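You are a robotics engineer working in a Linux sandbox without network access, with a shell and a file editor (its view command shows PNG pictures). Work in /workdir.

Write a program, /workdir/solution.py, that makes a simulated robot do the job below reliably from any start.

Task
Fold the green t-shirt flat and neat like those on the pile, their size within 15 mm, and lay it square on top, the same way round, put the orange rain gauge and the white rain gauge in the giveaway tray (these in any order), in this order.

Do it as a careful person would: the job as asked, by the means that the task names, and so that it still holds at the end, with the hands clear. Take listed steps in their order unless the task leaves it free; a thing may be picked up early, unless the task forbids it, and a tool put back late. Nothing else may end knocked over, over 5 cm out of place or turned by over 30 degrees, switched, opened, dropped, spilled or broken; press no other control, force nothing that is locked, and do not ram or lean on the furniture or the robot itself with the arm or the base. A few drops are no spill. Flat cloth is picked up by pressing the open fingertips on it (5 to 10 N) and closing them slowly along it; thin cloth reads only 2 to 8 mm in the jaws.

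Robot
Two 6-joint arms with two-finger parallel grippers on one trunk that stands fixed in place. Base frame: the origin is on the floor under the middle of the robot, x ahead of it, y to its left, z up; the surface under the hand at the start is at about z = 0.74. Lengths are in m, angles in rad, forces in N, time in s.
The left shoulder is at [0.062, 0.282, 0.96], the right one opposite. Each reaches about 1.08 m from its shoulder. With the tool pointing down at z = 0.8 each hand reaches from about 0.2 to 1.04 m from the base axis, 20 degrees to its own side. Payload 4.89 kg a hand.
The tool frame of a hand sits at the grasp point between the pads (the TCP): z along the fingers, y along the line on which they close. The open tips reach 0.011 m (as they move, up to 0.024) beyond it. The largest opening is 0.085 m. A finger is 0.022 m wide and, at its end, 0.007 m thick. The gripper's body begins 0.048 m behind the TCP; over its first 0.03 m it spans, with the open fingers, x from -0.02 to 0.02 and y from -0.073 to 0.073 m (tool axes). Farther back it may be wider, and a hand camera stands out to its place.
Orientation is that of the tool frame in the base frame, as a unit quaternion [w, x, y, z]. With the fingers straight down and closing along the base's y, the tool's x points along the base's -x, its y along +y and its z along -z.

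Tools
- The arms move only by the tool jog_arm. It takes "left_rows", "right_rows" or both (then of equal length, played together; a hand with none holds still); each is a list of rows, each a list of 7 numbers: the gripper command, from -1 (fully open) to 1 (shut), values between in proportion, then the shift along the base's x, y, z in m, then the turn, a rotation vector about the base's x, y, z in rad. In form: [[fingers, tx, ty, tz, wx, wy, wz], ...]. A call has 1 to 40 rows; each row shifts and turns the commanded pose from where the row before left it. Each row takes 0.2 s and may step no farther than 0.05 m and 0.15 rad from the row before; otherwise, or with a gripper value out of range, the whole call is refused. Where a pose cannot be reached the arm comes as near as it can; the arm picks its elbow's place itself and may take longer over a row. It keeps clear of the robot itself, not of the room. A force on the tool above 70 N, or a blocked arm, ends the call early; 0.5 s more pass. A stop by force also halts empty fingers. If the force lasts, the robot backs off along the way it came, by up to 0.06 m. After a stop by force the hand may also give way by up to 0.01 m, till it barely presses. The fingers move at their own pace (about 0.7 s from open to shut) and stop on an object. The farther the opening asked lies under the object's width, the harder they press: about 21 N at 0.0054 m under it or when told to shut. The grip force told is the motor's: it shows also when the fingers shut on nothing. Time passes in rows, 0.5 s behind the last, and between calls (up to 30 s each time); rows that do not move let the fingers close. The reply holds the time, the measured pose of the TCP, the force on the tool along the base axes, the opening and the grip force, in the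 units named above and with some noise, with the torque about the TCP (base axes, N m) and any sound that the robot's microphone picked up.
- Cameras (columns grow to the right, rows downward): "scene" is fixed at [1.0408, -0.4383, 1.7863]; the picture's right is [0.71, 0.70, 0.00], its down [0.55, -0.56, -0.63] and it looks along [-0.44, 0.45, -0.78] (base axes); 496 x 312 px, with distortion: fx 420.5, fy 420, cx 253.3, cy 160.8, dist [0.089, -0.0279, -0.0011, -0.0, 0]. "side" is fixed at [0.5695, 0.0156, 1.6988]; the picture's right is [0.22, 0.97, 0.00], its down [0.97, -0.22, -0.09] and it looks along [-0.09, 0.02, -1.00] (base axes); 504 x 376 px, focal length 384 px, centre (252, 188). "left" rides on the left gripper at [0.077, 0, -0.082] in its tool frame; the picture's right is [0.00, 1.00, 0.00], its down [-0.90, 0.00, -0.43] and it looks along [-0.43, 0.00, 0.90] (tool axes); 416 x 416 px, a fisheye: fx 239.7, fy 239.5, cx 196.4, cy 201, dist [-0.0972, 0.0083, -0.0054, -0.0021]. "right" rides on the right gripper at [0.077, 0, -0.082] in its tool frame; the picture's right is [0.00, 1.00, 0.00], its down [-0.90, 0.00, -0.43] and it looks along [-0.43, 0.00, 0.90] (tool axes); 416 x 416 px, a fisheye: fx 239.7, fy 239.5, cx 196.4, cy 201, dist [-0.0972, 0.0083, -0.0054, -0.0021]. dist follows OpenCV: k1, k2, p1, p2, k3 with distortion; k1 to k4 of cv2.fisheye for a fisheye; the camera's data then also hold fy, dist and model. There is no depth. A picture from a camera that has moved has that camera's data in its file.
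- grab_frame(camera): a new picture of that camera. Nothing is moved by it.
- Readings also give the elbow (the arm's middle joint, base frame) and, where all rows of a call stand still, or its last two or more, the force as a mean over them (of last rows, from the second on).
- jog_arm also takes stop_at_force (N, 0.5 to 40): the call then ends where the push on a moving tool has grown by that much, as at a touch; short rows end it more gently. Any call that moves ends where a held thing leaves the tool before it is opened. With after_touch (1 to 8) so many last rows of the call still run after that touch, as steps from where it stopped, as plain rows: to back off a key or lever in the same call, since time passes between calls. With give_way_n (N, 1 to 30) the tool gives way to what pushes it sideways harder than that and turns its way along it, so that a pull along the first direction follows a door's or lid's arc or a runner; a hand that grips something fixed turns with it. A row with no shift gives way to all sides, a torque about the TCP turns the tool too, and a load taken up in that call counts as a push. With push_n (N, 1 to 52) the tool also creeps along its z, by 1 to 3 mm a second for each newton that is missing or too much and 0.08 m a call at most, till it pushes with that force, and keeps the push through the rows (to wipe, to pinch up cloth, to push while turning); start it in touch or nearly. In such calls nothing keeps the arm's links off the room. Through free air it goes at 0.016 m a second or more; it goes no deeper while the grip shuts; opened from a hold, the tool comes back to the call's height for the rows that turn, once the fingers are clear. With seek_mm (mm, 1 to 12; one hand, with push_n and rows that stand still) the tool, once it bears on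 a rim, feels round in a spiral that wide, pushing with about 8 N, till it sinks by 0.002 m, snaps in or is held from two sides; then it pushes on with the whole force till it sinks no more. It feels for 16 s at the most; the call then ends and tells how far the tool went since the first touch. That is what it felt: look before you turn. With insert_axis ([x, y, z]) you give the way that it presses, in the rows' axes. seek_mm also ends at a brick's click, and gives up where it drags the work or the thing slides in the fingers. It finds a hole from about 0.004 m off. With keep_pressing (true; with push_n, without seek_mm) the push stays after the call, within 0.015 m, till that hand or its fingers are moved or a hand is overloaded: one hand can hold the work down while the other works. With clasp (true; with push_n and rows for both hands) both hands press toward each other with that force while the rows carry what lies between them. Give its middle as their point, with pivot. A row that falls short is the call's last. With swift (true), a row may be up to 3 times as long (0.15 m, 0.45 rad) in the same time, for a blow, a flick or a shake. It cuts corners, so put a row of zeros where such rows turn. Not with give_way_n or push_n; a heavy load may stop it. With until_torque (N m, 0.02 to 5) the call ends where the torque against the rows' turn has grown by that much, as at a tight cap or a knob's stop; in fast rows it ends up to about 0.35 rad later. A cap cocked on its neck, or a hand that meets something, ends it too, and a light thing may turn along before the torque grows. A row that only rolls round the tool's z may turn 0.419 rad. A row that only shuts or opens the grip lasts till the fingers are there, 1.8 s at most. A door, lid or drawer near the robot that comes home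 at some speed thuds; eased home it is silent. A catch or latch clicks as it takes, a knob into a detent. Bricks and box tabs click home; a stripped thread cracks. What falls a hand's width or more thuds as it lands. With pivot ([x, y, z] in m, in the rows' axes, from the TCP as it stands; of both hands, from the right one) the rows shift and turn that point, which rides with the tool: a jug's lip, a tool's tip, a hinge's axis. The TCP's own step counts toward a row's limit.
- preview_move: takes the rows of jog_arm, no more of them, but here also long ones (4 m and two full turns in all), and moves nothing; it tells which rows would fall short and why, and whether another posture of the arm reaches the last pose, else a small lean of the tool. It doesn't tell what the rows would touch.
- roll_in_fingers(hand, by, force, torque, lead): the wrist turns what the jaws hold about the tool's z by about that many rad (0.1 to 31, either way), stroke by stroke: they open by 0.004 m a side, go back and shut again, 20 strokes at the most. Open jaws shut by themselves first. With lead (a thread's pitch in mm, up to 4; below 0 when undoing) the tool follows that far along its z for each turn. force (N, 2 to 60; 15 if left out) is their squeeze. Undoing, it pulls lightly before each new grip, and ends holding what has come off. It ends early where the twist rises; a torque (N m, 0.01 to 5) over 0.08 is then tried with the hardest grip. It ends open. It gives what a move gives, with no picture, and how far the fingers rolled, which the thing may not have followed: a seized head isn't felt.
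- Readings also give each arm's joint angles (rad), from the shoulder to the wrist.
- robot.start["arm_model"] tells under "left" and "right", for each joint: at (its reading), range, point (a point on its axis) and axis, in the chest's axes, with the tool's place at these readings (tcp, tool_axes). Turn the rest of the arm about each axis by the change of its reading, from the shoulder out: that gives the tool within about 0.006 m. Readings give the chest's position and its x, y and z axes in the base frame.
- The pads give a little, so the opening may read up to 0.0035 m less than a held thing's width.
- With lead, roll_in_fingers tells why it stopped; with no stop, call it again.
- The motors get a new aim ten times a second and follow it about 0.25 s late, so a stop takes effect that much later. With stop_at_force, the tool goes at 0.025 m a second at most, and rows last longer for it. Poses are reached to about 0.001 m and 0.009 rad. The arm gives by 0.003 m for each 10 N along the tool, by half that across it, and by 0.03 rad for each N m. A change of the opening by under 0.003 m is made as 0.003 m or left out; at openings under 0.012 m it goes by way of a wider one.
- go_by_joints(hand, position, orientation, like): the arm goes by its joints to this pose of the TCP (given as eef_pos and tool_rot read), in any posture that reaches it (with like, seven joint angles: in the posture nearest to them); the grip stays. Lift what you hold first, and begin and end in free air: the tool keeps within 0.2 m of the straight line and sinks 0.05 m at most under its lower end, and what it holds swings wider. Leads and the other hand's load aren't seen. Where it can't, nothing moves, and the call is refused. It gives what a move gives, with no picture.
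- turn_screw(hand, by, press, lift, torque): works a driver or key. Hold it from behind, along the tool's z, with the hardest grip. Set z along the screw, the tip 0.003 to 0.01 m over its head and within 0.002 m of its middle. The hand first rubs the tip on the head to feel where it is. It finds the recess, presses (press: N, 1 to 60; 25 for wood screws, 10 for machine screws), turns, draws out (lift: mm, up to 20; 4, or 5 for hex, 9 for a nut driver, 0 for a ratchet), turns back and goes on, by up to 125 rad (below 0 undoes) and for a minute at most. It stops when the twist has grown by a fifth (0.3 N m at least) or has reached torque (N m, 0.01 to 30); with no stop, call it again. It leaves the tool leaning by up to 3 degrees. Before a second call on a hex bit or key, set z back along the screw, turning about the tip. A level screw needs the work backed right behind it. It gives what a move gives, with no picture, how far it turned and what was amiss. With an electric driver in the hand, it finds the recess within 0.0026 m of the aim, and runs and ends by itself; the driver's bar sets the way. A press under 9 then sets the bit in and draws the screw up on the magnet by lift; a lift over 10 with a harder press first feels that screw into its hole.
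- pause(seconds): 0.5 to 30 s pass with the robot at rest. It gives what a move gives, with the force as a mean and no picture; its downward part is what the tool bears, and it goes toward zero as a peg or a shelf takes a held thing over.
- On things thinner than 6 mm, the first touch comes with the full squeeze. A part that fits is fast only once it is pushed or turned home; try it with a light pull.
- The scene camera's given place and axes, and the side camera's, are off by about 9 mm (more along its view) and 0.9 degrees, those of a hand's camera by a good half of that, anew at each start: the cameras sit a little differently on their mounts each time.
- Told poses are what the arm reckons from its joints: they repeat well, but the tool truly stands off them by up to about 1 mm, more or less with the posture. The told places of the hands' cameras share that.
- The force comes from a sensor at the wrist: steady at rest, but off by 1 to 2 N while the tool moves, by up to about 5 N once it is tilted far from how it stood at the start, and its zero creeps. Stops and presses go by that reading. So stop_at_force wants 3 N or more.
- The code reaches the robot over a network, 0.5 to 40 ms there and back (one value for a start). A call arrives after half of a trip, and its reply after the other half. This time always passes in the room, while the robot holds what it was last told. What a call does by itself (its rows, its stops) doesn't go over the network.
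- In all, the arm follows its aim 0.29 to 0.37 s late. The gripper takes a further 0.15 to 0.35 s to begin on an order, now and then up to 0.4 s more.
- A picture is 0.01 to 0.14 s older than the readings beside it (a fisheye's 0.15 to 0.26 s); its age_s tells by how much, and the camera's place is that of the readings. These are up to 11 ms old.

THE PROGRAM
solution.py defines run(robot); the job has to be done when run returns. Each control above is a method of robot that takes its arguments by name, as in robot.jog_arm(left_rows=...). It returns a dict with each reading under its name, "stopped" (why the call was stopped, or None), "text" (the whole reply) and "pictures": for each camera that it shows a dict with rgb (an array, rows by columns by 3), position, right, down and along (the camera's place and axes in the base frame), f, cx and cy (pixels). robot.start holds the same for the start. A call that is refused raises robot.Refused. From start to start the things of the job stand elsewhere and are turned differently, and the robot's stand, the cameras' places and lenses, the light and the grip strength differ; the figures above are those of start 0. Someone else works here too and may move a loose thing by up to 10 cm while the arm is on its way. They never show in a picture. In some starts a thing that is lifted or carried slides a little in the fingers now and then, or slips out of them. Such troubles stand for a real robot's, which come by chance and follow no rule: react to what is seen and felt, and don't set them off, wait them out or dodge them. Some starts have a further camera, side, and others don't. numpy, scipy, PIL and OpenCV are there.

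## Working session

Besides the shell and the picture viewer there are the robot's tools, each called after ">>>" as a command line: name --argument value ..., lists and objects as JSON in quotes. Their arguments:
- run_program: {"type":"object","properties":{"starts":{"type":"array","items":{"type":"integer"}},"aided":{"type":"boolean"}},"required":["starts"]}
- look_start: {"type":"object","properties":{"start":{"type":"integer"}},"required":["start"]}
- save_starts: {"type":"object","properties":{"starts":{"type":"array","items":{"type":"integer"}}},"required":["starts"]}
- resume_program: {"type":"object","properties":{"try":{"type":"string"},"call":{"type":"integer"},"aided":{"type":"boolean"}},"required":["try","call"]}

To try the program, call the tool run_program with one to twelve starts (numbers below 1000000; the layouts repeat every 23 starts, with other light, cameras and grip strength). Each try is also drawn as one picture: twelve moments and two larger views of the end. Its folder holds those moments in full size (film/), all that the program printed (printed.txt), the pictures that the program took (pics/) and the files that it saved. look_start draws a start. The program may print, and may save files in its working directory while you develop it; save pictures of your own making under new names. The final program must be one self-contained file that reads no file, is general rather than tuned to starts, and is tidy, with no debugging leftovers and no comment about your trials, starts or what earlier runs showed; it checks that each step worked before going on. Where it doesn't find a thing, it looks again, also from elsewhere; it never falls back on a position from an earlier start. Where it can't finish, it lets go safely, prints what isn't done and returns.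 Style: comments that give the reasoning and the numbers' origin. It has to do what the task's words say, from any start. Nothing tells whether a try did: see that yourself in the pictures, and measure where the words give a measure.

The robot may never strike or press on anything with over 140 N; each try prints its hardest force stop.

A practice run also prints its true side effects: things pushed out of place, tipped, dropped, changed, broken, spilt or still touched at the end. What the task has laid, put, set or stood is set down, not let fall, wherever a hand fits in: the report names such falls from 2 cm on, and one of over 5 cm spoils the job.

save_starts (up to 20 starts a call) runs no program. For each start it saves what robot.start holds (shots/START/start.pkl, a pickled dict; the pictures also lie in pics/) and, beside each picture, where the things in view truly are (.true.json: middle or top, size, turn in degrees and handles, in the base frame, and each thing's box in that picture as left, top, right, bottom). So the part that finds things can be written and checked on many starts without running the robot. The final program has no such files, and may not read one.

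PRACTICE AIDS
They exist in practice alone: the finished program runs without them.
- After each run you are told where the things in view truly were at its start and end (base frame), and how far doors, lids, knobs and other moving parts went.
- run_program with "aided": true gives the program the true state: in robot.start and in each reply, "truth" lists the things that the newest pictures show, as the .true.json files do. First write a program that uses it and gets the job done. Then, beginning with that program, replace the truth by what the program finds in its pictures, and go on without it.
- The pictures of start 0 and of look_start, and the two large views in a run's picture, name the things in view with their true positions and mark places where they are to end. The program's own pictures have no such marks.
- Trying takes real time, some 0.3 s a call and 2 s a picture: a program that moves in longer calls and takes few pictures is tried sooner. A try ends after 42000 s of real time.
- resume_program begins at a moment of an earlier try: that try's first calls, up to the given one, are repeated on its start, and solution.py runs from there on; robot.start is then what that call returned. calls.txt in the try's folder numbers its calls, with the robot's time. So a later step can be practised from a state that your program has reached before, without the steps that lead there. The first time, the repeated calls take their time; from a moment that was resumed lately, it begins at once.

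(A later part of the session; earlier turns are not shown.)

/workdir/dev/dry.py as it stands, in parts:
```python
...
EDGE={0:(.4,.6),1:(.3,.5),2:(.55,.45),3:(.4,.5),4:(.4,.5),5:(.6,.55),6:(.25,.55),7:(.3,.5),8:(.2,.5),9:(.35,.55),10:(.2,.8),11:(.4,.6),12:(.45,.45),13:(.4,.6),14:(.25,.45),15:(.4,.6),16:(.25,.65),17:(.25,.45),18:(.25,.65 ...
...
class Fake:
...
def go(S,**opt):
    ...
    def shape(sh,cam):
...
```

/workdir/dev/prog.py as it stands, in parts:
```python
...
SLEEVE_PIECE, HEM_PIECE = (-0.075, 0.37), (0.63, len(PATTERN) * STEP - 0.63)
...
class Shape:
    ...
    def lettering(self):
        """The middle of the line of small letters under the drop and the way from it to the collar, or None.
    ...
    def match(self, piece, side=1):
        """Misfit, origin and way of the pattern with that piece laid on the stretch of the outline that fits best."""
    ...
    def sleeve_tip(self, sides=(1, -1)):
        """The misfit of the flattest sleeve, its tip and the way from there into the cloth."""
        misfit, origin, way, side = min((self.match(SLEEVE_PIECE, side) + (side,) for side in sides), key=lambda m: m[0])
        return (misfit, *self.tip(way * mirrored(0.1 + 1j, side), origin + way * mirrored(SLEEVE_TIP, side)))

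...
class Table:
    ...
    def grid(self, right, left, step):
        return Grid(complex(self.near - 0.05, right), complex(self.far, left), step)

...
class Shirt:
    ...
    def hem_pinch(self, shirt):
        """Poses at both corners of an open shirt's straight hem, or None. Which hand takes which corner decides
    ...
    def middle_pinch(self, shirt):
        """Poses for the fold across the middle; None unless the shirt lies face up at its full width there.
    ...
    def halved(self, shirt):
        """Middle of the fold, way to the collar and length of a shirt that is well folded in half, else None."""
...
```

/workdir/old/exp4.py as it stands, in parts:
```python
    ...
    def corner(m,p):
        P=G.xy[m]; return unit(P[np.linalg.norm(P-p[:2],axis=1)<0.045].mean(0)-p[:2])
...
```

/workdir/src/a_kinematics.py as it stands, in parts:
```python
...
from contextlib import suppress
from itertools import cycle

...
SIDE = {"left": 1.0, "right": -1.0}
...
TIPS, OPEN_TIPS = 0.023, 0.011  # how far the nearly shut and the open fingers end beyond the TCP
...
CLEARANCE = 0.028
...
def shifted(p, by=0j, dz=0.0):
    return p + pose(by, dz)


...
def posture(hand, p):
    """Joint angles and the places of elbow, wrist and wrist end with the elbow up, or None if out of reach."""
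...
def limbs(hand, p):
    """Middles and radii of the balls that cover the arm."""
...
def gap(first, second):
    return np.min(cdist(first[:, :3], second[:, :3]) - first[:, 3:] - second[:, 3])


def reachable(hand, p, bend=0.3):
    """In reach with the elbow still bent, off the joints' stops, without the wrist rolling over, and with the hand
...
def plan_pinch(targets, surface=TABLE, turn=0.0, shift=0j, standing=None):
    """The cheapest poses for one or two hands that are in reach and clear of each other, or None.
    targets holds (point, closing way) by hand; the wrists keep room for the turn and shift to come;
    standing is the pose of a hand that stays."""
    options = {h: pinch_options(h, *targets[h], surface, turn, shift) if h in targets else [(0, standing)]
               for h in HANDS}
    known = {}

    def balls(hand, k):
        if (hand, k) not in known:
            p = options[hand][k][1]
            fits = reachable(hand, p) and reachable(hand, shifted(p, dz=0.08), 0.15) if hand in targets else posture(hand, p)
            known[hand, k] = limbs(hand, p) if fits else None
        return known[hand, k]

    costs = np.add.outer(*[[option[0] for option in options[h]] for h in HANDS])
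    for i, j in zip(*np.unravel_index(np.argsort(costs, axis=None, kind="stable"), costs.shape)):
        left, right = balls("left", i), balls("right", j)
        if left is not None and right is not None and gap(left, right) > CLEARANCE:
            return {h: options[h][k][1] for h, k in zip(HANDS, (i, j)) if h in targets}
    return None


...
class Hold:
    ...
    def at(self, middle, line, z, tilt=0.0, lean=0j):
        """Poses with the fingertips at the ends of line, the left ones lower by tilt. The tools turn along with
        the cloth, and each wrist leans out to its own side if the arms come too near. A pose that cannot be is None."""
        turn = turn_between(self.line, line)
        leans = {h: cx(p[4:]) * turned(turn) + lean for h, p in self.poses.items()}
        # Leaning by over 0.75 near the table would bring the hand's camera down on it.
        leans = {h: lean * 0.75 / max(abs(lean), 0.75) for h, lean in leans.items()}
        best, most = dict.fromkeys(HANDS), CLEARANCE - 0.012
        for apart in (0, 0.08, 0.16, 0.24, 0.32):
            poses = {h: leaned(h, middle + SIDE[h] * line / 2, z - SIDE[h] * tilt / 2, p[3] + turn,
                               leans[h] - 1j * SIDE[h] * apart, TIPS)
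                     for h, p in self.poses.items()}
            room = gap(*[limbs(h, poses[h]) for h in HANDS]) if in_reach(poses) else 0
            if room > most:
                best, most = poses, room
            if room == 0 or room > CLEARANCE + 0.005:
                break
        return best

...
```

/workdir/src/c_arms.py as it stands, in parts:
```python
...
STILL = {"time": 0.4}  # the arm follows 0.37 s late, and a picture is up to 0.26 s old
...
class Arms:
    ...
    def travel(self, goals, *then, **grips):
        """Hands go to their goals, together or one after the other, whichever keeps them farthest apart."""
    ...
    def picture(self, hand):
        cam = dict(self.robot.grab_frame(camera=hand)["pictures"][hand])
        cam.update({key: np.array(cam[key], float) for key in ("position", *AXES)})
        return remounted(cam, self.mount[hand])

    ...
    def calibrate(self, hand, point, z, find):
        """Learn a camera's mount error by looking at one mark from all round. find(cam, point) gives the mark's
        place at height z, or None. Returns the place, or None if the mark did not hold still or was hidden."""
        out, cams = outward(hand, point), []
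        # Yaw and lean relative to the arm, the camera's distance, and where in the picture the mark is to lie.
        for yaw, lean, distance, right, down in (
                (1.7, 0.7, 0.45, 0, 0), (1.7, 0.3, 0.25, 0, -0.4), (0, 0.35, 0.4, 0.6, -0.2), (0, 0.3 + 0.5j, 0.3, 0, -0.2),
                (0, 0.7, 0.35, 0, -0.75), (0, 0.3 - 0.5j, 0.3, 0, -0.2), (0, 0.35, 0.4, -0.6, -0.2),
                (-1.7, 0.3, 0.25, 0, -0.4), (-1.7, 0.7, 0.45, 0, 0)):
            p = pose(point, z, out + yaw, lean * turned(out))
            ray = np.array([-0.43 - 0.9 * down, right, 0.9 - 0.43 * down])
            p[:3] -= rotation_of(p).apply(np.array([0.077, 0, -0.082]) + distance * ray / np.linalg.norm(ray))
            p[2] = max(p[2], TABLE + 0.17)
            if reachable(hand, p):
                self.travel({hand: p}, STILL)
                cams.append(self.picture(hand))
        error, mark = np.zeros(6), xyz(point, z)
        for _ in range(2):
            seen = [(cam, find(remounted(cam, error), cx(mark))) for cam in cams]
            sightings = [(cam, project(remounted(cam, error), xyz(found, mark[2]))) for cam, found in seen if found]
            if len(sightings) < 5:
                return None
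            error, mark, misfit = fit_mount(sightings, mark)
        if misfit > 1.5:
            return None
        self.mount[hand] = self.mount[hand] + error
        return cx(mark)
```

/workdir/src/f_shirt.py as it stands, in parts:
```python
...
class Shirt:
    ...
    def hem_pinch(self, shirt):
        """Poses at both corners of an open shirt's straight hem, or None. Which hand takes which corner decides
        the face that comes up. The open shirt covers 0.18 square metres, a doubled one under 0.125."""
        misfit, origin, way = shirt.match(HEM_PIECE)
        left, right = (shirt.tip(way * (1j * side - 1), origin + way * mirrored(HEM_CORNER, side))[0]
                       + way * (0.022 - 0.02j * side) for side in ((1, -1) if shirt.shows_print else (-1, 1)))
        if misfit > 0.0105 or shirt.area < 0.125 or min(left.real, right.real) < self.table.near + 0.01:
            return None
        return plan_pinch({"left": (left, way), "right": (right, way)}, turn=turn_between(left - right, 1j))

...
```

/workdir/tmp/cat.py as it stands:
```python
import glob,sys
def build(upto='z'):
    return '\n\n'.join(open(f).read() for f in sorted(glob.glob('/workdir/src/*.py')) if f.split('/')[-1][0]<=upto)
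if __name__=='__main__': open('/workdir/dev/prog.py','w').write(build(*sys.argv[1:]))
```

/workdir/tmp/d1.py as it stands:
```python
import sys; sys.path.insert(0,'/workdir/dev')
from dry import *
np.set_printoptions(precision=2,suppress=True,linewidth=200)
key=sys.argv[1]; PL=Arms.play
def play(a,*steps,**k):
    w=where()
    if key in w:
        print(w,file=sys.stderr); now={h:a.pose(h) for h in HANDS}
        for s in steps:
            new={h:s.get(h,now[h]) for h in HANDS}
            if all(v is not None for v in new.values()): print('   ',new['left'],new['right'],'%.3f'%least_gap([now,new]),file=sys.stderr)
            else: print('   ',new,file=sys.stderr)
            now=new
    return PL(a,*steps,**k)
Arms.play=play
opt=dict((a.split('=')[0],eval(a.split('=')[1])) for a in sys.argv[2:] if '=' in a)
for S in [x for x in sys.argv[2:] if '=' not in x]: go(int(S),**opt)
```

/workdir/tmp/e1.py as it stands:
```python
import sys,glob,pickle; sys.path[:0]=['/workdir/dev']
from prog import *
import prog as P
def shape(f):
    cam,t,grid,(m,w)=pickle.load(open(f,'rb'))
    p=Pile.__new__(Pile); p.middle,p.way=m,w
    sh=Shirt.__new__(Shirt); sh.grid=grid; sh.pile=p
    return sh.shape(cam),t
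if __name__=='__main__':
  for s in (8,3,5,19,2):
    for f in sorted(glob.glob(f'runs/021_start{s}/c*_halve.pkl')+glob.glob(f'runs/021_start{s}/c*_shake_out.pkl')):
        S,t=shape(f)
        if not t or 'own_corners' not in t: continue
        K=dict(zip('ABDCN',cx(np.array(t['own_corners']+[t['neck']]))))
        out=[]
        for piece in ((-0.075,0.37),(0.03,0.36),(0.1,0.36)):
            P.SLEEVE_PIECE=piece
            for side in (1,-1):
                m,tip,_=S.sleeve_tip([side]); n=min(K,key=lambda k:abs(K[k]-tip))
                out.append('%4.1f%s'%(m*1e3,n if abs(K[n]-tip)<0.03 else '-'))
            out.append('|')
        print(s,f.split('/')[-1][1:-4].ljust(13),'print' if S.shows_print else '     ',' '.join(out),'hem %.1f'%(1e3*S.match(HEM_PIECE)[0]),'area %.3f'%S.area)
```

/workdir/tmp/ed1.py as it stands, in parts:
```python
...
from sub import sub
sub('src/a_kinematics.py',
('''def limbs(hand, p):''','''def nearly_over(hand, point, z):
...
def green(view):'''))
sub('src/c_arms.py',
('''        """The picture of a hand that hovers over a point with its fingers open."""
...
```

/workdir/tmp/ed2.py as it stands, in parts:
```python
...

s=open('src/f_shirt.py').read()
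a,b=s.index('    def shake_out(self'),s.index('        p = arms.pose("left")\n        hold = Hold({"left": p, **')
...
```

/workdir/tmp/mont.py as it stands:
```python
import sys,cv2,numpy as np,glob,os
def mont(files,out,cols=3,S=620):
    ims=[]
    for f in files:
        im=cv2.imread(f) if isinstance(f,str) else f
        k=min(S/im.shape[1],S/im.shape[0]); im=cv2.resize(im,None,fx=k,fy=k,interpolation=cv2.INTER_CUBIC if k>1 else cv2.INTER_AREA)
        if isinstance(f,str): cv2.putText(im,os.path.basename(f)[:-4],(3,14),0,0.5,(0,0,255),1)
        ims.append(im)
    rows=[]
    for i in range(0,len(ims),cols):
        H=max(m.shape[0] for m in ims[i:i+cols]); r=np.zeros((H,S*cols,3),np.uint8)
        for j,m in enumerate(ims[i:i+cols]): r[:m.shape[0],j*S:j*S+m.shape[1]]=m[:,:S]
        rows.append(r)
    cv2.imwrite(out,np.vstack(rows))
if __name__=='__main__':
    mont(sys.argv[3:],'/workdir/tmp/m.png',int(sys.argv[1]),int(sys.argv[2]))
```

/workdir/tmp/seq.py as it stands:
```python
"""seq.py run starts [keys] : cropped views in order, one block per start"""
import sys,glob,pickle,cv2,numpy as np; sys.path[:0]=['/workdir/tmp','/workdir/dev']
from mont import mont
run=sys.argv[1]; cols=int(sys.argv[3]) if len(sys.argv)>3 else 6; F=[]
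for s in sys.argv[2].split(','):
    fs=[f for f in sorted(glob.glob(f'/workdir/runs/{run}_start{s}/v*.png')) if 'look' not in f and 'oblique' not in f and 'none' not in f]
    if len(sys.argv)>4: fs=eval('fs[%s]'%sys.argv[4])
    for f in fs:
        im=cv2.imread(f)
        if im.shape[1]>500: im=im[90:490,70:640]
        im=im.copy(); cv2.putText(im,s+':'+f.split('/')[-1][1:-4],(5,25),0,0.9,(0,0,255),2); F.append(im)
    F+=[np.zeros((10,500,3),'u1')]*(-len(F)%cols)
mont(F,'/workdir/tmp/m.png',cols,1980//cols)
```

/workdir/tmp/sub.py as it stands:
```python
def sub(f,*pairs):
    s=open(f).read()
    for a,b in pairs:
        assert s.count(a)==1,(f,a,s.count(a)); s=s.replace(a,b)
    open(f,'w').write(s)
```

```bash
cd /workdir && python tmp/d1.py lay_by_hem 20 19 hem=1 2>&1 | cut -c1-200 | head -70; python tmp/d1.py fold_half 20 2>&1 | cut -c1-200; python tmp/d1.py fold_half 5 hem=1 2>&1 | cut -c1-200
```

```text
halve:1388>lay_by_hem:1311>pinch:1169>travel:646
    [ 0.96  0.29  0.84 -0.01  0.17 -0.  ] [ 0.67  0.29  0.84 -0.01  0.17 -0.  ] 0.014
    [ 0.96  0.29  0.78 -0.01  0.17 -0.  ] [ 0.67  0.29  0.78 -0.01  0.17 -0.  ] 0.016
    [ 0.96  0.29  0.76 -0.01  0.17 -0.  ] [ 0.67  0.29  0.76 -0.01  0.17 -0.  ] 0.031
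    [ 0.96  0.29  0.76 -0.01  0.17 -0.  ] [ 0.67  0.29  0.76 -0.01  0.17 -0.  ] 0.036
halve:1388>lay_by_hem:1313>hang:1214
    [ 1.    0.27  0.86  0.15  0.2  -0.  ] [0.71 0.23 0.86 0.15 0.08 0.06] 0.033
    [ 1.02  0.28  0.92  0.35  0.3  -0.  ] [0.75 0.18 0.92 0.35 0.08 0.05] 0.064
    [ 1.03  0.29  0.98  0.56  0.4  -0.  ] [0.78 0.13 0.98 0.56 0.13 0.07] 0.077
    [1.03 0.29 1.03 0.76 0.5  0.  ] [0.82 0.08 1.03 0.76 0.23 0.11] 0.102
    [1.03 0.29 1.09 0.96 0.6  0.  ] [0.86 0.04 1.09 0.96 0.37 0.15] 0.139
    [ 1.03  0.28  1.14  1.16  0.65 -0.  ] [0.91 0.   1.15 1.16 0.52 0.17] 0.148
    [ 1.02  0.27  1.2   1.37  0.75 -0.01] [ 0.96 -0.03  1.2   1.37  0.77  0.22] 0.161
    [ 1.01  0.25  1.26  1.57  0.85 -0.03] [ 1.01 -0.05  1.25  1.57  1.12  0.27] 0.175
    [ 1.01  0.25  1.26  1.57  0.85 -0.03] [ 1.01 -0.05  1.25  1.57  1.12  0.27] 0.190
halve:1388>lay_by_hem:1314>drag_down:1222
    [ 1.01  0.25  1.21  1.57  0.75 -0.03] [ 1.01 -0.05  1.21  1.57  1.02  0.24] 0.189
    [0.58 0.25 0.82 1.57 0.   0.  ] [ 0.58 -0.05  0.82  1.57  0.    0.  ] 0.156
    [0.51 0.25 0.78 1.57 0.   0.  ] [ 0.51 -0.05  0.78  1.57  0.    0.  ] 0.156
halve:1388>lay_by_hem:1315>release:1186
    [0.51 0.25 0.78 1.57 0.   0.  ] [ 0.51 -0.05  0.78  1.57  0.    0.  ] 0.156
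    [0.51 0.25 0.81 1.57 0.   0.  ] [ 0.51 -0.05  0.81  1.57  0.    0.  ] 0.156
    [0.51 0.25 0.86 1.57 0.   0.  ] [ 0.51 -0.05  0.86  1.57  0.    0.  ] 0.156
halve:1388>lay_by_hem:1311>pinch:1169>travel:646
    [ 1.01  0.16  0.84 -0.01  0.34 -0.  ] [ 0.72  0.16  0.84 -0.01  0.17 -0.  ] 0.039
    [ 1.01  0.16  0.78 -0.01  0.34 -0.  ] [ 0.72  0.16  0.78 -0.01  0.17 -0.  ] 0.052
    [ 1.01  0.16  0.76 -0.01  0.34 -0.  ] [ 0.72  0.16  0.76 -0.01  0.17 -0.  ] 0.053
    [ 1.01  0.16  0.76 -0.01  0.34 -0.  ] [ 0.72  0.16  0.76 -0.01  0.17 -0.  ] 0.053
halve:1388>lay_by_hem:1313>hang:1214
    [ 1.04  0.15  0.86  0.15  0.49 -0.15] [0.76 0.1  0.86 0.15 0.   0.08] 0.035
    [ 1.05  0.15  0.92  0.35  0.59 -0.08] [0.79 0.05 0.92 0.35 0.   0.  ] 0.043
    [ 1.06  0.16  0.97  0.56  0.69 -0.09] [ 0.82 -0.    0.98  0.56  0.    0.  ] 0.055
    [ 1.06  0.16  1.03  0.76  0.74 -0.09] [ 0.86 -0.05  1.03  0.76  0.1   0.03] 0.093
    [ 1.06  0.16  1.08  0.96  0.84 -0.11] [ 0.9  -0.09  1.09  0.96  0.29  0.07] 0.130
    [ 1.05  0.15  1.14  1.16  0.89 -0.12] [ 0.94 -0.13  1.15  1.16  0.49  0.09] 0.145
    [ 1.04  0.14  1.2   1.37  0.99 -0.15] [ 0.98 -0.16  1.2   1.37  0.69  0.1 ] 0.164
    [ 1.03  0.12  1.25  1.57  1.09 -0.18] [ 1.03 -0.18  1.25  1.57  0.99  0.11] 0.181
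    [ 1.03  0.12  1.25  1.57  1.09 -0.18] [ 1.03 -0.18  1.25  1.57  0.99  0.11] 0.187
halve:1388>lay_by_hem:1314>drag_down:1222
    [ 1.03  0.12  1.21  1.57  0.99 -0.16] [ 1.03 -0.18  1.21  1.57  0.89  0.1 ] 0.185
    [0.63 0.12 0.82 1.57 0.   0.  ] [ 0.63 -0.18  0.82  1.57  0.    0.  ] 0.156
    [0.56 0.12 0.78 1.57 0.   0.  ] [ 0.56 -0.18  0.78  1.57  0.    0.  ] 0.156
halve:1388>lay_by_hem:1315>release:1186
    [0.56 0.12 0.78 1.57 0.   0.  ] [ 0.56 -0.18  0.78  1.57  0.    0.  ] 0.156
    [0.56 0.12 0.81 1.57 0.   0.  ] [ 0.56 -0.18  0.81  1.57  0.    0.  ] 0.156
    [0.56 0.12 0.86 1.57 0.   0.  ] [ 0.56 -0.18  0.86  1.57  0.    0.  ] 0.156
20 | 0.6 | OK | t=229 calls=135 pics=65 cpu=2 | end 0.005 0.00 | pile 0.93 -0.37 -0.12 -> 0.86 -0.25 -0.40
       gap 0.014 halve:1388>lay_by_hem:1311>pinch:1169>travel:646
19 | 0.65 | OK | t=230 calls=134 pics=64 cpu=2 | end 0.001 0.00 | pile 0.93 -0.69 0.33 -> 0.87 -0.21 -0.30
halve:1385>fold_half:1348>pinch:1169>travel:646
    [ 0.96  0.07  0.84 -0.    0.34 -0.  ] [ 0.67  0.07  0.84 -0.    0.17 -0.  ] 0.057
    [ 0.96  0.07  0.78 -0.    0.34 -0.  ] [ 0.67  0.07  0.78 -0.    0.17 -0.  ] 0.060
    [ 0.96  0.07  0.76 -0.    0.34 -0.  ] [ 0.67  0.07  0.76 -0.    0.17 -0.  ] 0.060
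    [ 0.96  0.07  0.76 -0.    0.34 -0.  ] [ 0.67  0.07  0.76 -0.    0.17 -0.  ] 0.060
halve:1385>fold_half:1354>hang:1214
    [ 0.96  0.03  0.96 -0.    0.44 -0.03] [ 0.67  0.04  0.96 -0.    0.17 -0.  ] 0.040
    [ 0.95 -0.09  1.04  0.    0.66 -0.29] [ 0.67 -0.1   1.04  0.    0.17  0.16] 0.037
    [ 0.95 -0.09  1.04  0.    0.66 -0.29] [ 0.67 -0.1   1.04  0.    0.17  0.16] 0.038
halve:1385>fold_half:1355>drag_down:1222
    [ 0.95 -0.09  0.99  0.    0.62 -0.27] [ 0.67 -0.1   0.99  0.    0.17  0.16] 0.039
    [ 0.96  0.2   0.81  0.    0.34 -0.66] [ 0.67  0.19  0.81  0.    0.17 -0.34] 0.038
    [ 0.96  0.27  0.77  0.    0.34 -0.5 ] [ 0.66  0.26  0.77  0.    0.4  -0.31] 0.035
halve:1385>fold_half:1356>release:1186
    [ 0.96  0.27  0.77  0.    0.34 -0.5 ] [ 0.66  0.26  0.77  0.    0.4  -0.31] 0.043
    [ 0.95  0.28  0.8   0.    0.34 -0.5 ] [ 0.65  0.27  0.8   0.    0.4  -0.31] 0.035
    [ 0.95  0.28  0.85  0.    0.34 -0.5 ] [ 0.65  0.27  0.85  0.    0.4  -0.31] 0.021
20 | 0.6 | OK | t=213 calls=129 pics=63 cpu=2 | end 0.005 0.00 | pile 0.93 -0.37 -0.12 -> 0.86 -0.25 -0.40
       gap 0.021 halve:1385>fold_half:1356>release:1186
halve:1385>fold_half:1348>pinch:1169>travel:646
    [0.77 0.15 0.84 1.57 0.   0.  ] [ 0.77 -0.15  0.84  1.57  0.    0.  ] 0.151
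    [0.77 0.15 0.78 1.57 0.   0.  ] [ 0.77 -0.15  0.78  1.57  0.    0.  ] 0.151
    [0.77 0.15 0.76 1.57 0.   0.  ] [ 0.77 -0.15  0.76  1.57  0.    0.  ] 0.151
    [0.77 0.15 0.76 1.57 0.   0.  ] [ 0.77 -0.15  0.76  1.57  0.    0.  ] 0.151
halve:1385>fold_half:1354>hang:1214
    [0.8  0.13 0.96 1.41 0.   0.  ] [ 0.75 -0.16  0.96  1.41  0.    0.  ] 0.150
    [0.85 0.1  0.98 1.13 0.   0.  ] [ 0.72 -0.17  0.98  1.13  0.    0.  ] 0.148
    [ 0.89  0.06  0.99  0.85  0.14 -0.04] [ 0.7  -0.16  0.99  0.85  0.    0.  ] 0.144
    [ 0.92  0.02  1.01  0.56  0.33 -0.1 ] [ 0.68 -0.14  1.01  0.56  0.    0.  ] 0.130
    [ 0.94 -0.04  1.02  0.28  0.52 -0.18] [ 0.67 -0.12  1.03  0.28  0.    0.  ] 0.081
    [ 0.95 -0.09  1.04 -0.    0.6  -0.41] [ 0.67 -0.1   1.04 -0.    0.    0.16] 0.055
    [ 0.95 -0.09  1.04 -0.    0.6  -0.41] [ 0.67 -0.1   1.04 -0.    0.    0.16] 0.055
halve:1385>fold_half:1355>drag_down:1222
    [ 0.95 -0.09  0.99 -0.    0.6  -0.33] [ 0.67 -0.1   0.99 -0.    0.    0.08] 0.039
    [ 0.97  0.2   0.81 -0.    0.   -0.74] [ 0.67  0.19  0.81 -0.    0.04 -0.23] 0.033
    [ 0.97  0.27  0.77 -0.    0.   -0.82] [ 0.67  0.26  0.77 -0.    0.12 -0.09] 0.024
halve:1385>fold_half:1356>release:1186
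    [ 0.97  0.27  0.77 -0.    0.   -0.82] [ 0.67  0.26  0.77 -0.    0.12 -0.09] 0.024
    [ 0.97  0.3   0.79 -0.    0.   -0.82] [ 0.67  0.26  0.81 -0.    0.12 -0.09] 0.024
    [ 0.97  0.3   0.84 -0.    0.   -0.82] [ 0.67  0.26  0.86 -0.    0.15 -0.05] 0.027
5 | 0.6 | OK | t=235 calls=138 pics=65 cpu=2 | end 0.000 0.00 | pile 0.93 -0.56 -0.05 -> 0.86 -0.24 -0.40
       gap 0.024 halve:1385>fold_half:1355>drag_down:1222
```

```bash
cd /workdir && cat > tmp/s1.py <<'E'
import sys; sys.path.insert(0,'tmp')
from sub import sub
A='src/a_kinematics.py'; F='src/f_shirt.py'
sub(A,('''        for apart in (0, 0.08, 0.16, 0.24, 0.32):
''','''        for apart in sorted(product((0, 0.12, 0.24, 0.36), repeat=2), key=sum):
'''),('''leans[h] - 1j * SIDE[h] * apart, TIPS)
                     for h, p in self.poses.items()}''','''leans[h] - 1j * SIDE[h] * apart[h == "right"], TIPS)
                     for h, p in self.poses.items()}'''),
('from itertools import cycle','from functools import lru_cache\nfrom itertools import cycle, product'),
('''    known = {}

    def balls(hand, k):
        if (hand, k) not in known:
            p = options[hand][k][1]
            fits = reachable(hand, p) and reachable(hand, shifted(p, dz=0.08), 0.15) if hand in targets else posture(hand, p)
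            known[hand, k] = limbs(hand, p) if fits else None
        return known[hand, k]
''','''
    @lru_cache(None)
    def balls(hand, k):
        """The arm at the pinch and on its way down to it."""
        low = options[hand][k][1]
        high = shifted(low, dz=0.08 * (hand in targets))
        fits = reachable(hand, low) and reachable(hand, high, 0.15) if hand in targets else posture(hand, low)
        return fits and (limbs(hand, low), limbs(hand, high))
'''),
('if left is not None and right is not None and gap(left, right) > CLEARANCE:','if left and right and min(map(gap, left, right)) > CLEARANCE:'))
sub('src/c_arms.py',('''                self.travel({hand: p}, STILL)
                cams.append(self.picture(hand))
''','''                # A picture from where the arm has halted serves as well.
                with suppress(Setback):
                    self.travel({hand: p}, STILL)
                cams.append(self.picture(hand))
'''))
E
python tmp/s1.py && python tmp/cat.py && cat > tmp/dr.sh <<'E'
cd /workdir; n=0
for o in "$@"; do n=$((n+1)); OMP_NUM_THREADS=1 python dev/dry.py $o > tmp/o$n.txt 2>&1 & [ $((n%2)) = 0 ] && wait; done; wait; n=0
for o in "$@"; do n=$((n+1)); echo "== $o"; grep -vE "limit -0.01|calright" tmp/o$n.txt | awk '/^ /{if(h)print h; h=""; print; next} /SETBACK|FAIL|Error/{print; h=""; next} {h=substr($0,1,22)}' | cut -c1-260; done
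E
bash tmp/dr.sh "" "hem=1" "flaw=1 again=1" "hem=1 skew=0.2 dn=0.006 dl=-0.006 tail=0.05+0.05j" "skew=0.2 dn=-0.006" "skew=-0.15 tail=-0.05"
```

```text
== 
10 | 0.2 | OK | t=205 
       gap 0.022 halve:1388>fold_half:1359>release:1189
20 | 0.6 | OK | t=213 
       gap 0.021 halve:1388>fold_half:1359>release:1189
== hem=1
10 | 0.2 | OK | t=220 
       gap 0.022 halve:1388>fold_half:1359>release:1189
== flaw=1 again=1
2 | 0.55 | OK | t=352 
       pile -0.075 take_off_pile:1484>pinch:1172>travel:647
5 | 0.6 | OK | t=359 c
       pile 0.005 take_off_pile:1484>pinch:1172>travel:647
10 | 0.2 | OK | t=330 
       gap 0.022 halve:1388>fold_half:1359>release:1189
17 | 0.25 | OK | t=349
       pile -0.0 take_off_pile:1484>pinch:1172>travel:647
19 | 0.65 | OK | t=350
       pile -0.075 take_off_pile:1484>pinch:1172>travel:647
20 | 0.6 | OK | t=343 
       gap 0.021 halve:1388>fold_half:1359>release:1189
22 | 0.55 | OK | t=366
       pile -0.075 take_off_pile:1484>pinch:1172>travel:647
== hem=1 skew=0.2 dn=0.006 dl=-0.006 tail=0.05+0.05j
10 | 0.2 | OK | t=218 
       gap 0.022 halve:1388>fold_half:1359>release:1189
== skew=0.2 dn=-0.006
2 | 0.55 | OK | t=217 
       gap 0.023 halve:1388>fold_half:1359>release:1189
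10 | 0.2 | OK | t=204 
       gap 0.022 halve:1388>fold_half:1359>release:1189
22 | 0.55 | OK | t=217
       gap 0.023 halve:1388>fold_half:1359>release:1189
== skew=-0.15 tail=-0.05
5 | 0.6 | OK | t=220 c
       gap 0.022 halve:1388>fold_half:1359>release:1189
10 | 0.2 | OK | t=205 
       gap 0.022 halve:1388>fold_half:1359>release:1189
19 | 0.65 | OK | t=231
       gap 0.024 halve:1391>lay_by_hem:1316>hang:1217
20 | 0.6 | OK | t=214 
       gap 0.021 halve:1388>fold_half:1359>release:1189
```

```bash
cd /workdir && cat > tmp/dec.py <<'E'
"""decisions on saved pictures"""
import sys,glob,pickle,re; sys.path[:0]=['/workdir/dev','/workdir/tmp']
from e1 import *
from dry import EDGE
for d in sorted(sum((glob.glob('runs/%s*'%a) for a in sys.argv[1:]),[])):
    near,left=EDGE[int(d.split('start')[-1])%23]; out=[]
    sh=Shirt.__new__(Shirt); sh.table=type('T',(),dict(near=near,left=left))
    for f in sorted(glob.glob(d+'/c*.pkl')):
        n=f.split('/')[-1][1:3]
        if 'halve' in f:
            S,t=shape(f)
            k='HALVED' if sh.halved(S) else 'MIDDLE' if sh.middle_pinch(S) else 'HEM' if sh.hem_pinch(S) else 'shake'
            out.append('%s:%s(a%.3f h%.1f%s)'%(n,k,S.area,1e3*S.match(HEM_PIECE)[0],' L' if S.lettering() else ''))
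        elif 'diagonal' in f:
            cam=pickle.load(open(f,'rb'))[0]; S,t=shape(f); spot=S.grid.corner.imag-0.48
            if cam['position'][1]>spot: continue
            m,tip,_=S.sleeve_tip(); out.append('%s:%s'%(n,'go' if m<0.012 and S.shows_print and tip.imag>spot-0.05 else 'again'))
    print(d[5:],' '.join(out))
E
python tmp/dec.py 022 021_start2 021_start8; cat > solution.py <<'E'
import sys; sys.path.insert(0,'/workdir/dev')
import hook
def run(robot): hook.go(robot,clock=330)
E
```

```text
021_start2 02:shake(a0.036 h44.3) 04:shake(a0.039 h31.2) 05:shake(a0.038 h31.9) 08:shake(a0.049 h18.0) 11:MIDDLE(a0.155 h7.2 L) 12:HALVED(a0.093 h13.0 L)
021_start20 02:shake(a0.019 h60.0) 04:shake(a0.029 h64.1) 05:shake(a0.030 h60.7) 06:shake(a0.052 h18.7) 07:shake(a0.047 h15.1) 08:shake(a0.042 h20.2) 09:shake(a0.048 h11.3) 10:shake(a0.049 h14.0) 11:shake(a0.048 h16.0) 12:shake(a0.049 h13.3) 13:shake(a0.048 h12.7) 14:shake(a0.047 h15.8) 15:shake(a0.049 h21.9)
021_start8 03:shake(a0.036 h44.6) 05:shake(a0.037 h38.2) 06:shake(a0.037 h34.6) 09:shake(a0.040 h15.4) 12:shake(a0.043 h24.2) 14:shake(a0.037 h18.2) 17:MIDDLE(a0.170 h7.2 L) 18:HALVED(a0.092 h12.2 L)
022_start40 03:shake(a0.036 h44.4) 05:go 07:again 09:go 11:again 12:shake(a0.104 h17.9) 13:shake(a0.103 h17.9) 15:go 16:MIDDLE(a0.163 h17.9 L) 17:HALVED(a0.093 h14.6 L)
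022_start42 02:shake(a0.038 h41.6) 04:again 06:again 08:go 10:again 11:shake(a0.097 h17.4) 12:shake(a0.097 h17.5) 14:go 16:again 18:go 20:again
022_start43 03:shake(a0.038 h42.2) 05:go 06:HEM(a0.149 h6.9) 07:shake(a0.049 h18.0) 09:again 11:again 13:go 15:again
022_start51 02:shake(a0.037 h43.2) 04:go 06:again 08:go 10:again 11:shake(a0.089 h17.8) 12:shake(a0.088 h17.7) 14:go 16:again 18:go 20:again
022_start54 03:shake(a0.036 h44.3) 05:go 06:MIDDLE(a0.148 h13.7 L) 07:shake(a0.097 h9.2 L) 08:shake(a0.032 h57.8) 09:shake(a0.029 h63.7) 10:shake(a0.032 h57.9) 11:shake(a0.030 h63.6) 13:shake(a0.044 h17.7) 15:again 17:again 19:again 21:again
022_start56 02:shake(a0.036 h44.2) 04:go 05:shake(a0.043 h18.2) 07:again 09:shake(a0.044 h18.7) 11:shake(a0.046 h20.6) 12:shake(a0.046 h20.7) 14:again 16:again 18:again 20:again
```

```bash
cd /workdir && sed -i 's/The open shirt covers 0.18 square/The open shirt covers 0.17 square/' src/f_shirt.py && python tmp/cat.py
```

```text
(no output)
```

>>> run_program --starts '[65,66,79,77,46,58]' --aided true

```text
start 65: the program ran to its end; ended at 304 s after 206 calls; force stops 0; side effects: show pile was pushed out of place; picture: runs/024_start65/film.png
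truly, at the start (base frame, m): green t-shirt middle [0.951, -0.34, 0.766], its own corners (two of the hem, then the upper outer ends) [[0.909, -0.382, 0.746], [0.916, -0.329, 0.742], [0.973, -0.367, 0.741], [0.894, -0.205, 0.747]], the middle of its top edge [0.974, -0.289, 0.742], 20% lying open; orange rain gauge middle [0.792, 0.138, 0.788], turned -138.0 degrees; giveaway tray top [0.813, -0.059, 0.744], turned 168.0 degrees; white rain gauge middle [0.901, 0.107, 0.788], turned -134.0 degrees; giveaway tray middle [0.813, -0.059, 0.76], turned 168.0 degrees
truly, at the end (base frame, m): green t-shirt middle [0.952, -0.682, 0.814], its own corners (two of the hem, then the upper outer ends) [[1.049, -0.588, 0.804], [0.973, -0.647, 0.808], [0.986, -0.618, 0.803], [0.986, -0.705, 0.821]], the middle of its top edge [1.072, -0.625, 0.812], 30% lying open; orange rain gauge middle [0.78, -0.05, 0.792], turned -150.0 degrees; giveaway tray top [0.814, -0.058, 0.744], turned 169.0 degrees; white rain gauge middle [0.852, -0.064, 0.792], turned -145.0 degrees; folded green t-shirt middle [0.954, -0.631, 0.75], turned -74.0 degrees; folded green t-shirt middle [0.971, -0.678, 0.792], turned -68.0 degrees; folded green t-shirt middle [0.973, -0.668, 0.771], turned -66.0 degrees

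start 66: the program ran to its end; ended at 340 s after 213 calls; force stops 0; side effects: none; picture: runs/024_start66/film.png
truly, at the start (base frame, m): green t-shirt middle [0.891, 0.088, 0.766], its own corners (two of the hem, then the upper outer ends) [[0.841, 0.055, 0.746], [0.858, 0.106, 0.742], [0.907, 0.057, 0.741], [0.863, 0.231, 0.747]], the middle of its top edge [0.923, 0.133, 0.742], 20% lying open; orange rain gauge middle [0.773, 0.302, 0.788], turned 61.0 degrees; giveaway tray top [0.725, 0.464, 0.744], turned -90.0 degrees; white rain gauge middle [0.917, 0.445, 0.788], turned 84.0 degrees; giveaway tray middle [0.725, 0.464, 0.76], turned -90.0 degrees
truly, at the end (base frame, m): green t-shirt middle [0.93, -0.365, 0.812], its own corners (two of the hem, then the upper outer ends) [[1.059, -0.3, 0.804], [1.022, -0.375, 0.804], [0.965, -0.327, 0.804], [0.94, -0.396, 0.818]], the middle of its top edge [1.055, -0.345, 0.808], 29% lying open; orange rain gauge middle [0.726, 0.43, 0.792], turned 150.0 degrees; giveaway tray top [0.725, 0.465, 0.744], turned -90.0 degrees; white rain gauge middle [0.726, 0.502, 0.792], turned 173.0 degrees; folded green t-shirt middle [0.942, -0.369, 0.792], turned -88.0 degrees; folded green t-shirt middle [0.952, -0.357, 0.771], turned -87.0 degrees; giveaway tray middle [0.725, 0.465, 0.76], turned -90.0 degrees; folded green t-shirt middle [0.938, -0.361, 0.75], turned -91.0 degrees

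start 79: the program ran to its end; ended at 278 s after 186 calls; force stops 0; side effects: none; picture: runs/024_start79/film.png
truly, at the start (base frame, m): green t-shirt middle [0.453, 0.086, 0.766], its own corners (two of the hem, then the upper outer ends) [[0.405, 0.051, 0.746], [0.419, 0.102, 0.742], [0.47, 0.056, 0.741], [0.416, 0.228, 0.747]], the middle of its top edge [0.482, 0.133, 0.742], 20% lying open; orange rain gauge middle [0.525, 0.214, 0.788], turned -180.0 degrees; giveaway tray top [0.353, 0.317, 0.744], turned -111.0 degrees; white rain gauge middle [0.644, 0.336, 0.788], turned -29.0 degrees; brochure box middle [0.845, 0.57, 0.785], turned -86.0 degrees; folded green t-shirt middle [0.469, -0.315, 0.792], turned -69.0 degrees; giveaway tray middle [0.353, 0.317, 0.76], turned -111.0 degrees; folded green t-shirt middle [0.472, -0.309, 0.771], turned -68.0 degrees; sticker box middle [0.845, 0.35, 0.765], turned -97.0 degrees
truly, at the end (base frame, m): green t-shirt middle [0.463, -0.315, 0.813], its own corners (two of the hem, then the upper outer ends) [[0.568, -0.245, 0.804], [0.567, -0.286, 0.803], [0.464, -0.26, 0.803], [0.495, -0.351, 0.812]], the middle of its top edge [0.581, -0.271, 0.813], 28% lying open; orange rain gauge middle [0.342, 0.281, 0.792], turned -111.0 degrees; giveaway tray top [0.354, 0.316, 0.744], turned -111.0 degrees; white rain gauge middle [0.369, 0.352, 0.792], turned 39.0 degrees; folded green t-shirt middle [0.474, -0.316, 0.792], turned -71.0 degrees; folded green t-shirt middle [0.478, -0.309, 0.771], turned -70.0 degrees; folded green t-shirt middle [0.474, -0.309, 0.75], turned -73.0 degrees; brochure box middle [0.845, 0.57, 0.785], turned -86.0 degrees

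start 77: the program ran to its end; ended at 304 s after 203 calls; force stops 0; side effects: none; picture: runs/024_start77/film.png
truly, at the start (base frame, m): green t-shirt middle [0.48, -0.209, 0.766], its own corners (two of the hem, then the upper outer ends) [[0.425, -0.232, 0.746], [0.451, -0.185, 0.742], [0.489, -0.242, 0.741], [0.479, -0.063, 0.747]], the middle of its top edge [0.52, -0.171, 0.742], 20% lying open; orange rain gauge middle [0.666, -0.015, 0.788], turned -6.0 degrees; giveaway tray top [0.501, 0.221, 0.744], turned 179.0 degrees; white rain gauge middle [0.566, -0.039, 0.788], turned 158.0 degrees; brochure box middle [0.845, 0.27, 0.785], turned -86.0 degrees; giveaway tray middle [0.501, 0.221, 0.76], turned 179.0 degrees; sticker box middle [0.845, 0.05, 0.765], turned -97.0 degrees
truly, at the end (base frame, m): green t-shirt middle [0.451, -0.729, 0.813], its own corners (two of the hem, then the upper outer ends) [[0.548, -0.658, 0.807], [0.548, -0.714, 0.804], [0.47, -0.683, 0.803], [0.48, -0.762, 0.811]], the middle of its top edge [0.567, -0.68, 0.807], 29% lying open; orange rain gauge middle [0.467, 0.22, 0.792], turned -5.0 degrees; giveaway tray top [0.502, 0.22, 0.744], turned 180.0 degrees; white rain gauge middle [0.539, 0.219, 0.792], turned 156.0 degrees; giveaway tray middle [0.502, 0.22, 0.76], turned 180.0 degrees; folded green t-shirt middle [0.459, -0.73, 0.792], turned -71.0 degrees; folded green t-shirt middle [0.463, -0.722, 0.771], turned -70.0 degrees; folded green t-shirt middle [0.467, -0.707, 0.75], turned -71.0 degrees

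start 46: the program ran to its end; ended at 308 s after 205 calls; force stops 0; side effects: none; picture: runs/024_start46/film.png
truly, at the start (base frame, m): green t-shirt middle [0.683, -0.087, 0.766], its own corners (two of the hem, then the upper outer ends) [[0.625, -0.099, 0.746], [0.659, -0.058, 0.742], [0.687, -0.122, 0.741], [0.709, 0.057, 0.747]], the middle of its top edge [0.73, -0.057, 0.742], 21% lying open; orange rain gauge middle [0.677, 0.161, 0.788], turned 152.0 degrees; giveaway tray top [0.5, 0.247, 0.744], turned -96.0 degrees; white rain gauge middle [0.75, 0.267, 0.788], turned 128.0 degrees; giveaway tray middle [0.5, 0.247, 0.76], turned -96.0 degrees
truly, at the end (base frame, m): green t-shirt middle [0.642, -0.534, 0.813], its own corners (two of the hem, then the upper outer ends) [[0.74, -0.425, 0.807], [0.724, -0.486, 0.804], [0.646, -0.485, 0.803], [0.674, -0.568, 0.811]], the middle of its top edge [0.75, -0.472, 0.809], 29% lying open; orange rain gauge middle [0.495, 0.209, 0.792], turned -130.0 degrees; giveaway tray top [0.499, 0.246, 0.744], turned -96.0 degrees; white rain gauge middle [0.504, 0.283, 0.792], turned -149.0 degrees; folded green t-shirt middle [0.656, -0.533, 0.792], turned -63.0 degrees; folded green t-shirt middle [0.658, -0.528, 0.771], turned -62.0 degrees; folded green t-shirt middle [0.657, -0.525, 0.75], turned -65.0 degrees; giveaway tray middle [0.499, 0.246, 0.76], turned -96.0 degrees

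start 58: the program ran to its end; ended at 376 s after 225 calls; force stops 0; side effects: none; picture: runs/024_start58/film.png
truly, at the start (base frame, m): green t-shirt middle [0.75, -0.275, 0.766], its own corners (two of the hem, then the upper outer ends) [[0.702, -0.309, 0.746], [0.717, -0.258, 0.742], [0.767, -0.305, 0.741], [0.717, -0.133, 0.747]], the middle of its top edge [0.781, -0.229, 0.742], 20% lying open; orange rain gauge middle [0.811, 0.266, 0.788], turned 112.0 degrees; giveaway tray top [0.607, 0.152, 0.744], turned -80.0 degrees; white rain gauge middle [0.776, -0.007, 0.788], turned 111.0 degrees; giveaway tray middle [0.607, 0.152, 0.76], turned -80.0 degrees
truly, at the end (base frame, m): green t-shirt middle [0.618, -0.784, 0.813], its own corners (two of the hem, then the upper outer ends) [[0.754, -0.728, 0.808], [0.738, -0.799, 0.804], [0.639, -0.737, 0.803], [0.621, -0.827, 0.811]], the middle of its top edge [0.731, -0.768, 0.809], 30% lying open; orange rain gauge middle [0.614, 0.117, 0.792], turned 30.0 degrees; giveaway tray top [0.607, 0.153, 0.744], turned -79.0 degrees; white rain gauge middle [0.601, 0.19, 0.792], turned 29.0 degrees; giveaway tray middle [0.607, 0.153, 0.76], turned -79.0 degrees; folded green t-shirt middle [0.634, -0.789, 0.792], turned -87.0 degrees; folded green t-shirt middle [0.642, -0.781, 0.771], turned -86.0 degrees; folded green t-shirt middle [0.631, -0.773, 0.75], turned -90.0 degrees
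```

```bash
cd /workdir; for s in 65 66 79 77 46 58; do echo == $s; grep -E "SETBACK|HALF|FLAW|RESULT|OUTLINE|CRASH|Not done|The shirt|SOUND|STOP|SLIDE" runs/024_start$s/log.txt | grep -v "carry_gauge>touches" | cut -c1-260; done; python tmp/seq.py 024 65,66,79 6 2:
```

```text
== 65
HALF ok below 0.041 bow 0.0015 skew 0.023 [0.244 0.246 0.246 0.243]
HALF ok below 0.041 bow 0.0015 skew 0.023 [0.244 0.246 0.246 0.243]
SLIDE to 0.861-0.250j -0.40
  jog#135 t=188.5 lay_on_pile>fetch_pile>slide L [0.75 0.42 1.04] 0.0297 R [ 0.839 -0.231  0.866] 0.0851 F 0 0 STOP stopped in row 3 (right hand): the held thing left the tool; the commanded pose is now the measured one 
HALF ok below 0.041 bow 0.0015 skew 0.019 [0.244 0.246 0.246 0.243]
FLAW it sticks out
RESULT laid corners [ 0.105+0.101j -0.118+0.107j -0.15 -0.067j  0.105-0.1j  ] sides [0.201 0.223 0.177 0.257] own [0.101+0.058j 0.013+0.028j 0.037+0.05j  0.004-0.03j  0.114+0.011j] top 0.841 pile seen True
OUTLINE x -0.157 0.119 y -0.099 0.111 letters ('-0.075+0.006j', '0.050') mark -0.017+0.009j
  jog#162 t=235.4 push_home L [0.75  0.42  1.041] 0.0297 R [ 0.903 -0.549  0.851] 0.0849 F 0 1 STOP stopped in row 4 (right hand): the held thing left the tool; the commanded pose is now the measured one 
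SETBACK ('the pile is not back in its place',) push_home
RESULT home corners [ 0.105-0.102j  0.111+0.098j -0.118+0.105j -0.15 -0.069j] sides [0.256 0.199 0.229 0.177] own [0.106+0.054j 0.013+0.028j 0.036+0.05j  0.004-0.031j 0.113+0.011j] top 0.839 pile seen True
OUTLINE x -0.157 0.114 y -0.097 0.137 letters ('-0.074-0.001j', '0.066') mark -0.017+0.009j
Not done: the pile is not back in its place
== 66
HALF ok below 0.041 bow 0.0015 skew -0.017 [0.245 0.248 0.248 0.246]
HALF ok below 0.041 bow 0.0015 skew -0.017 [0.245 0.248 0.248 0.246]
SLIDE to 0.862-0.245j -0.40
HALF ok below 0.041 bow 0.0015 skew -0.021 [0.244 0.247 0.248 0.246]
FLAW None
RESULT laid corners [ 0.118+0.113j -0.121+0.106j -0.126-0.099j  0.098-0.1j  ] sides [0.214 0.239 0.205 0.224] own [ 0.12 +0.066j  0.08 -0.009j  0.025+0.042j -0.003-0.026j  0.114+0.021j] top 0.834 pile seen True
OUTLINE x -0.127 0.120 y -0.101 0.111 letters ('-0.079+0.008j', '0.044') mark -0.022+0.010j
RESULT home corners [ 0.097-0.1j    0.118+0.112j -0.121+0.106j -0.128-0.1j  ] sides [0.224 0.213 0.239 0.206] own [ 0.119+0.065j  0.08 -0.009j  0.024+0.041j -0.003-0.027j  0.114+0.02j ] top 0.834 pile seen True
OUTLINE x -0.127 0.117 y -0.100 0.111 letters ('-0.080+0.007j', '0.040') mark -0.022+0.010j
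The shirt is on the pile and both gauges are in the tray.
== 79
SETBACK ('an arm fell short',) __init__>calibrate>travel
HALF ok below 0.037 bow 0.0012 skew 0.002 [0.239 0.244 0.243 0.243]
HALF ok below 0.037 bow 0.0012 skew 0.002 [0.239 0.244 0.243 0.243]
SLIDE to 0.460-0.236j 0.10
HALF ok below 0.037 bow 0.0006 skew 0.002 [0.238 0.244 0.243 0.243]
FLAW None
RESULT laid corners [ 0.116-0.088j  0.116+0.104j -0.117+0.108j -0.119-0.089j] sides [0.235 0.191 0.233 0.197] own [0.112+0.037j 0.098-0.002j 0.01 +0.057j 0.008-0.039j 0.117+0.008j] top 0.839 pile seen True
OUTLINE x -0.125 0.123 y -0.096 0.108 letters ('-0.081+0.005j', '0.016') mark -0.026+0.006j
RESULT home corners [ 0.116-0.087j  0.115+0.103j -0.118+0.107j -0.119-0.09j ] sides [0.235 0.191 0.232 0.197] own [0.112+0.037j 0.098-0.002j 0.009+0.056j 0.008-0.04j  0.116+0.008j] top 0.839 pile seen True
OUTLINE x -0.125 0.123 y -0.097 0.108 letters ('-0.082+0.004j', '0.023') mark -0.026+0.006j
The shirt is on the pile and both gauges are in the tray.
== 77
HALF ok below 0.040 bow 0.0018 skew 0.001 [0.242 0.249 0.247 0.247]
HALF ok below 0.040 bow 0.0018 skew 0.001 [0.242 0.249 0.247 0.247]
SLIDE to 0.460-0.320j 0.10
  jog#127 t=185.2 lay_on_pile>fetch_pile>slide L [0.501 0.42  1.04 ] 0.0304 R [ 0.432 -0.313  0.869] 0.0847 F 0 0 STOP stopped in row 3 (right hand): the held thing left the tool; the commanded pose is now the measured one 
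HALF ok below 0.040 bow 0.0016 skew -0.006 [0.242 0.25  0.247 0.248]
FLAW None
RESULT laid corners [ 0.102-0.096j  0.12 +0.098j -0.114+0.103j -0.122-0.089j] sides [0.224 0.195 0.234 0.192] own [0.108+0.041j 0.089-0.012j 0.026+0.041j 0.011-0.037j 0.119+0.014j] top 0.842 pile seen True
OUTLINE x -0.122 0.126 y -0.104 0.111 letters ('-0.077+0.004j', '0.027') mark -0.020+0.006j
RESULT home corners [ 0.101-0.098j  0.121+0.096j -0.113+0.107j -0.124-0.086j] sides [0.225 0.195 0.234 0.193] own [0.108+0.039j 0.089-0.014j 0.026+0.041j 0.009-0.037j 0.118+0.012j] top 0.842 pile seen True
OUTLINE x -0.124 0.127 y -0.103 0.110 letters ('-0.076+0.005j', '0.015') mark -0.020+0.006j
The shirt is on the pile and both gauges are in the tray.
== 46
HALF ok below 0.033 bow 0.0008 skew -0.030 [0.245 0.247 0.246 0.245]
HALF ok below 0.033 bow 0.0008 skew -0.030 [0.245 0.247 0.246 0.245]
SLIDE to 0.630-0.306j -0.10
  jog#127 t=179.9 lay_on_pile>fetch_pile>slide L [0.61 0.45 1.04] 0.0301 R [ 0.603 -0.292  0.876] 0.0853 F 1 1 STOP stopped in row 3 (right hand): the held thing left the tool; the commanded pose is now the measured one 
HALF ok below 0.033 bow 0.0009 skew -0.031 [0.245 0.247 0.246 0.244]
FLAW None
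RESULT laid corners [ 0.123+0.107j -0.124+0.101j -0.124-0.095j  0.113-0.082j] sides [0.189 0.247 0.196 0.237] own [0.124+0.06j  0.082+0.011j 0.013+0.048j 0.   -0.039j 0.112+0.012j] top 0.837 pile seen True
OUTLINE x -0.128 0.119 y -0.099 0.109 letters ('-0.086+0.005j', '0.034') mark -0.030+0.007j
RESULT home corners [ 0.112-0.082j  0.124+0.106j -0.124+0.102j -0.125-0.095j] sides [0.237 0.189 0.248 0.196] own [0.124+0.058j 0.082+0.011j 0.013+0.047j 0.   -0.039j 0.111+0.012j] top 0.836 pile seen True
OUTLINE x -0.129 0.118 y -0.098 0.108 letters ('-0.086+0.006j', '0.027') mark -0.030+0.007j
The shirt is on the pile and both gauges are in the tray.
== 58
  jog#84 t=88.8 set_aside>carry_gauge>let_go>touches L [0.754 0.399 0.828] 0.0391 R [ 0.65  -0.45   1.041] 0.0853 F 0 0 STOP stopped in row 1 (left hand): the force on the tool changed by as much as was asked; the commanded pose now lies on the row's line, as 
HALF ok below 0.033 bow 0.0007 skew -0.026 [0.253 0.255 0.254 0.251]
HALF ok below 0.033 bow 0.0007 skew -0.026 [0.253 0.255 0.254 0.251]
SLIDE to 0.629-0.380j -0.40
  jog#152 t=255.9 lay_on_pile>fetch_pile>slide L [0.649 0.42  1.04 ] 0.0304 R [ 0.602 -0.367  0.877] 0.0849 F 0 1 STOP stopped in row 3 (right hand): the held thing left the tool; the commanded pose is now the measured one 
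HALF ok below 0.032 bow 0.0009 skew -0.024 [0.251 0.254 0.252 0.249]
FLAW None
RESULT laid corners [ 0.125+0.11j  -0.128+0.1j   -0.119-0.097j  0.121-0.092j] sides [0.202 0.253 0.197 0.241] own [ 0.123+0.054j  0.103-0.017j  0.008+0.051j -0.016-0.038j  0.097+0.016j] top 0.839 pile seen True
OUTLINE x -0.130 0.124 y -0.101 0.111 letters ('-0.092+0.004j', '0.026') mark -0.035+0.006j
RESULT home corners [ 0.122-0.091j  0.125+0.111j -0.128+0.101j -0.119-0.097j] sides [0.242 0.201 0.253 0.198] own [ 0.123+0.055j  0.103-0.015j  0.008+0.052j -0.015-0.037j  0.098+0.016j] top 0.838 pile seen True
OUTLINE x -0.128 0.124 y -0.101 0.110 letters ('-0.091+0.004j', '0.030') mark -0.035+0.006j
The shirt is on the pile and both gauges are in the tray.
```

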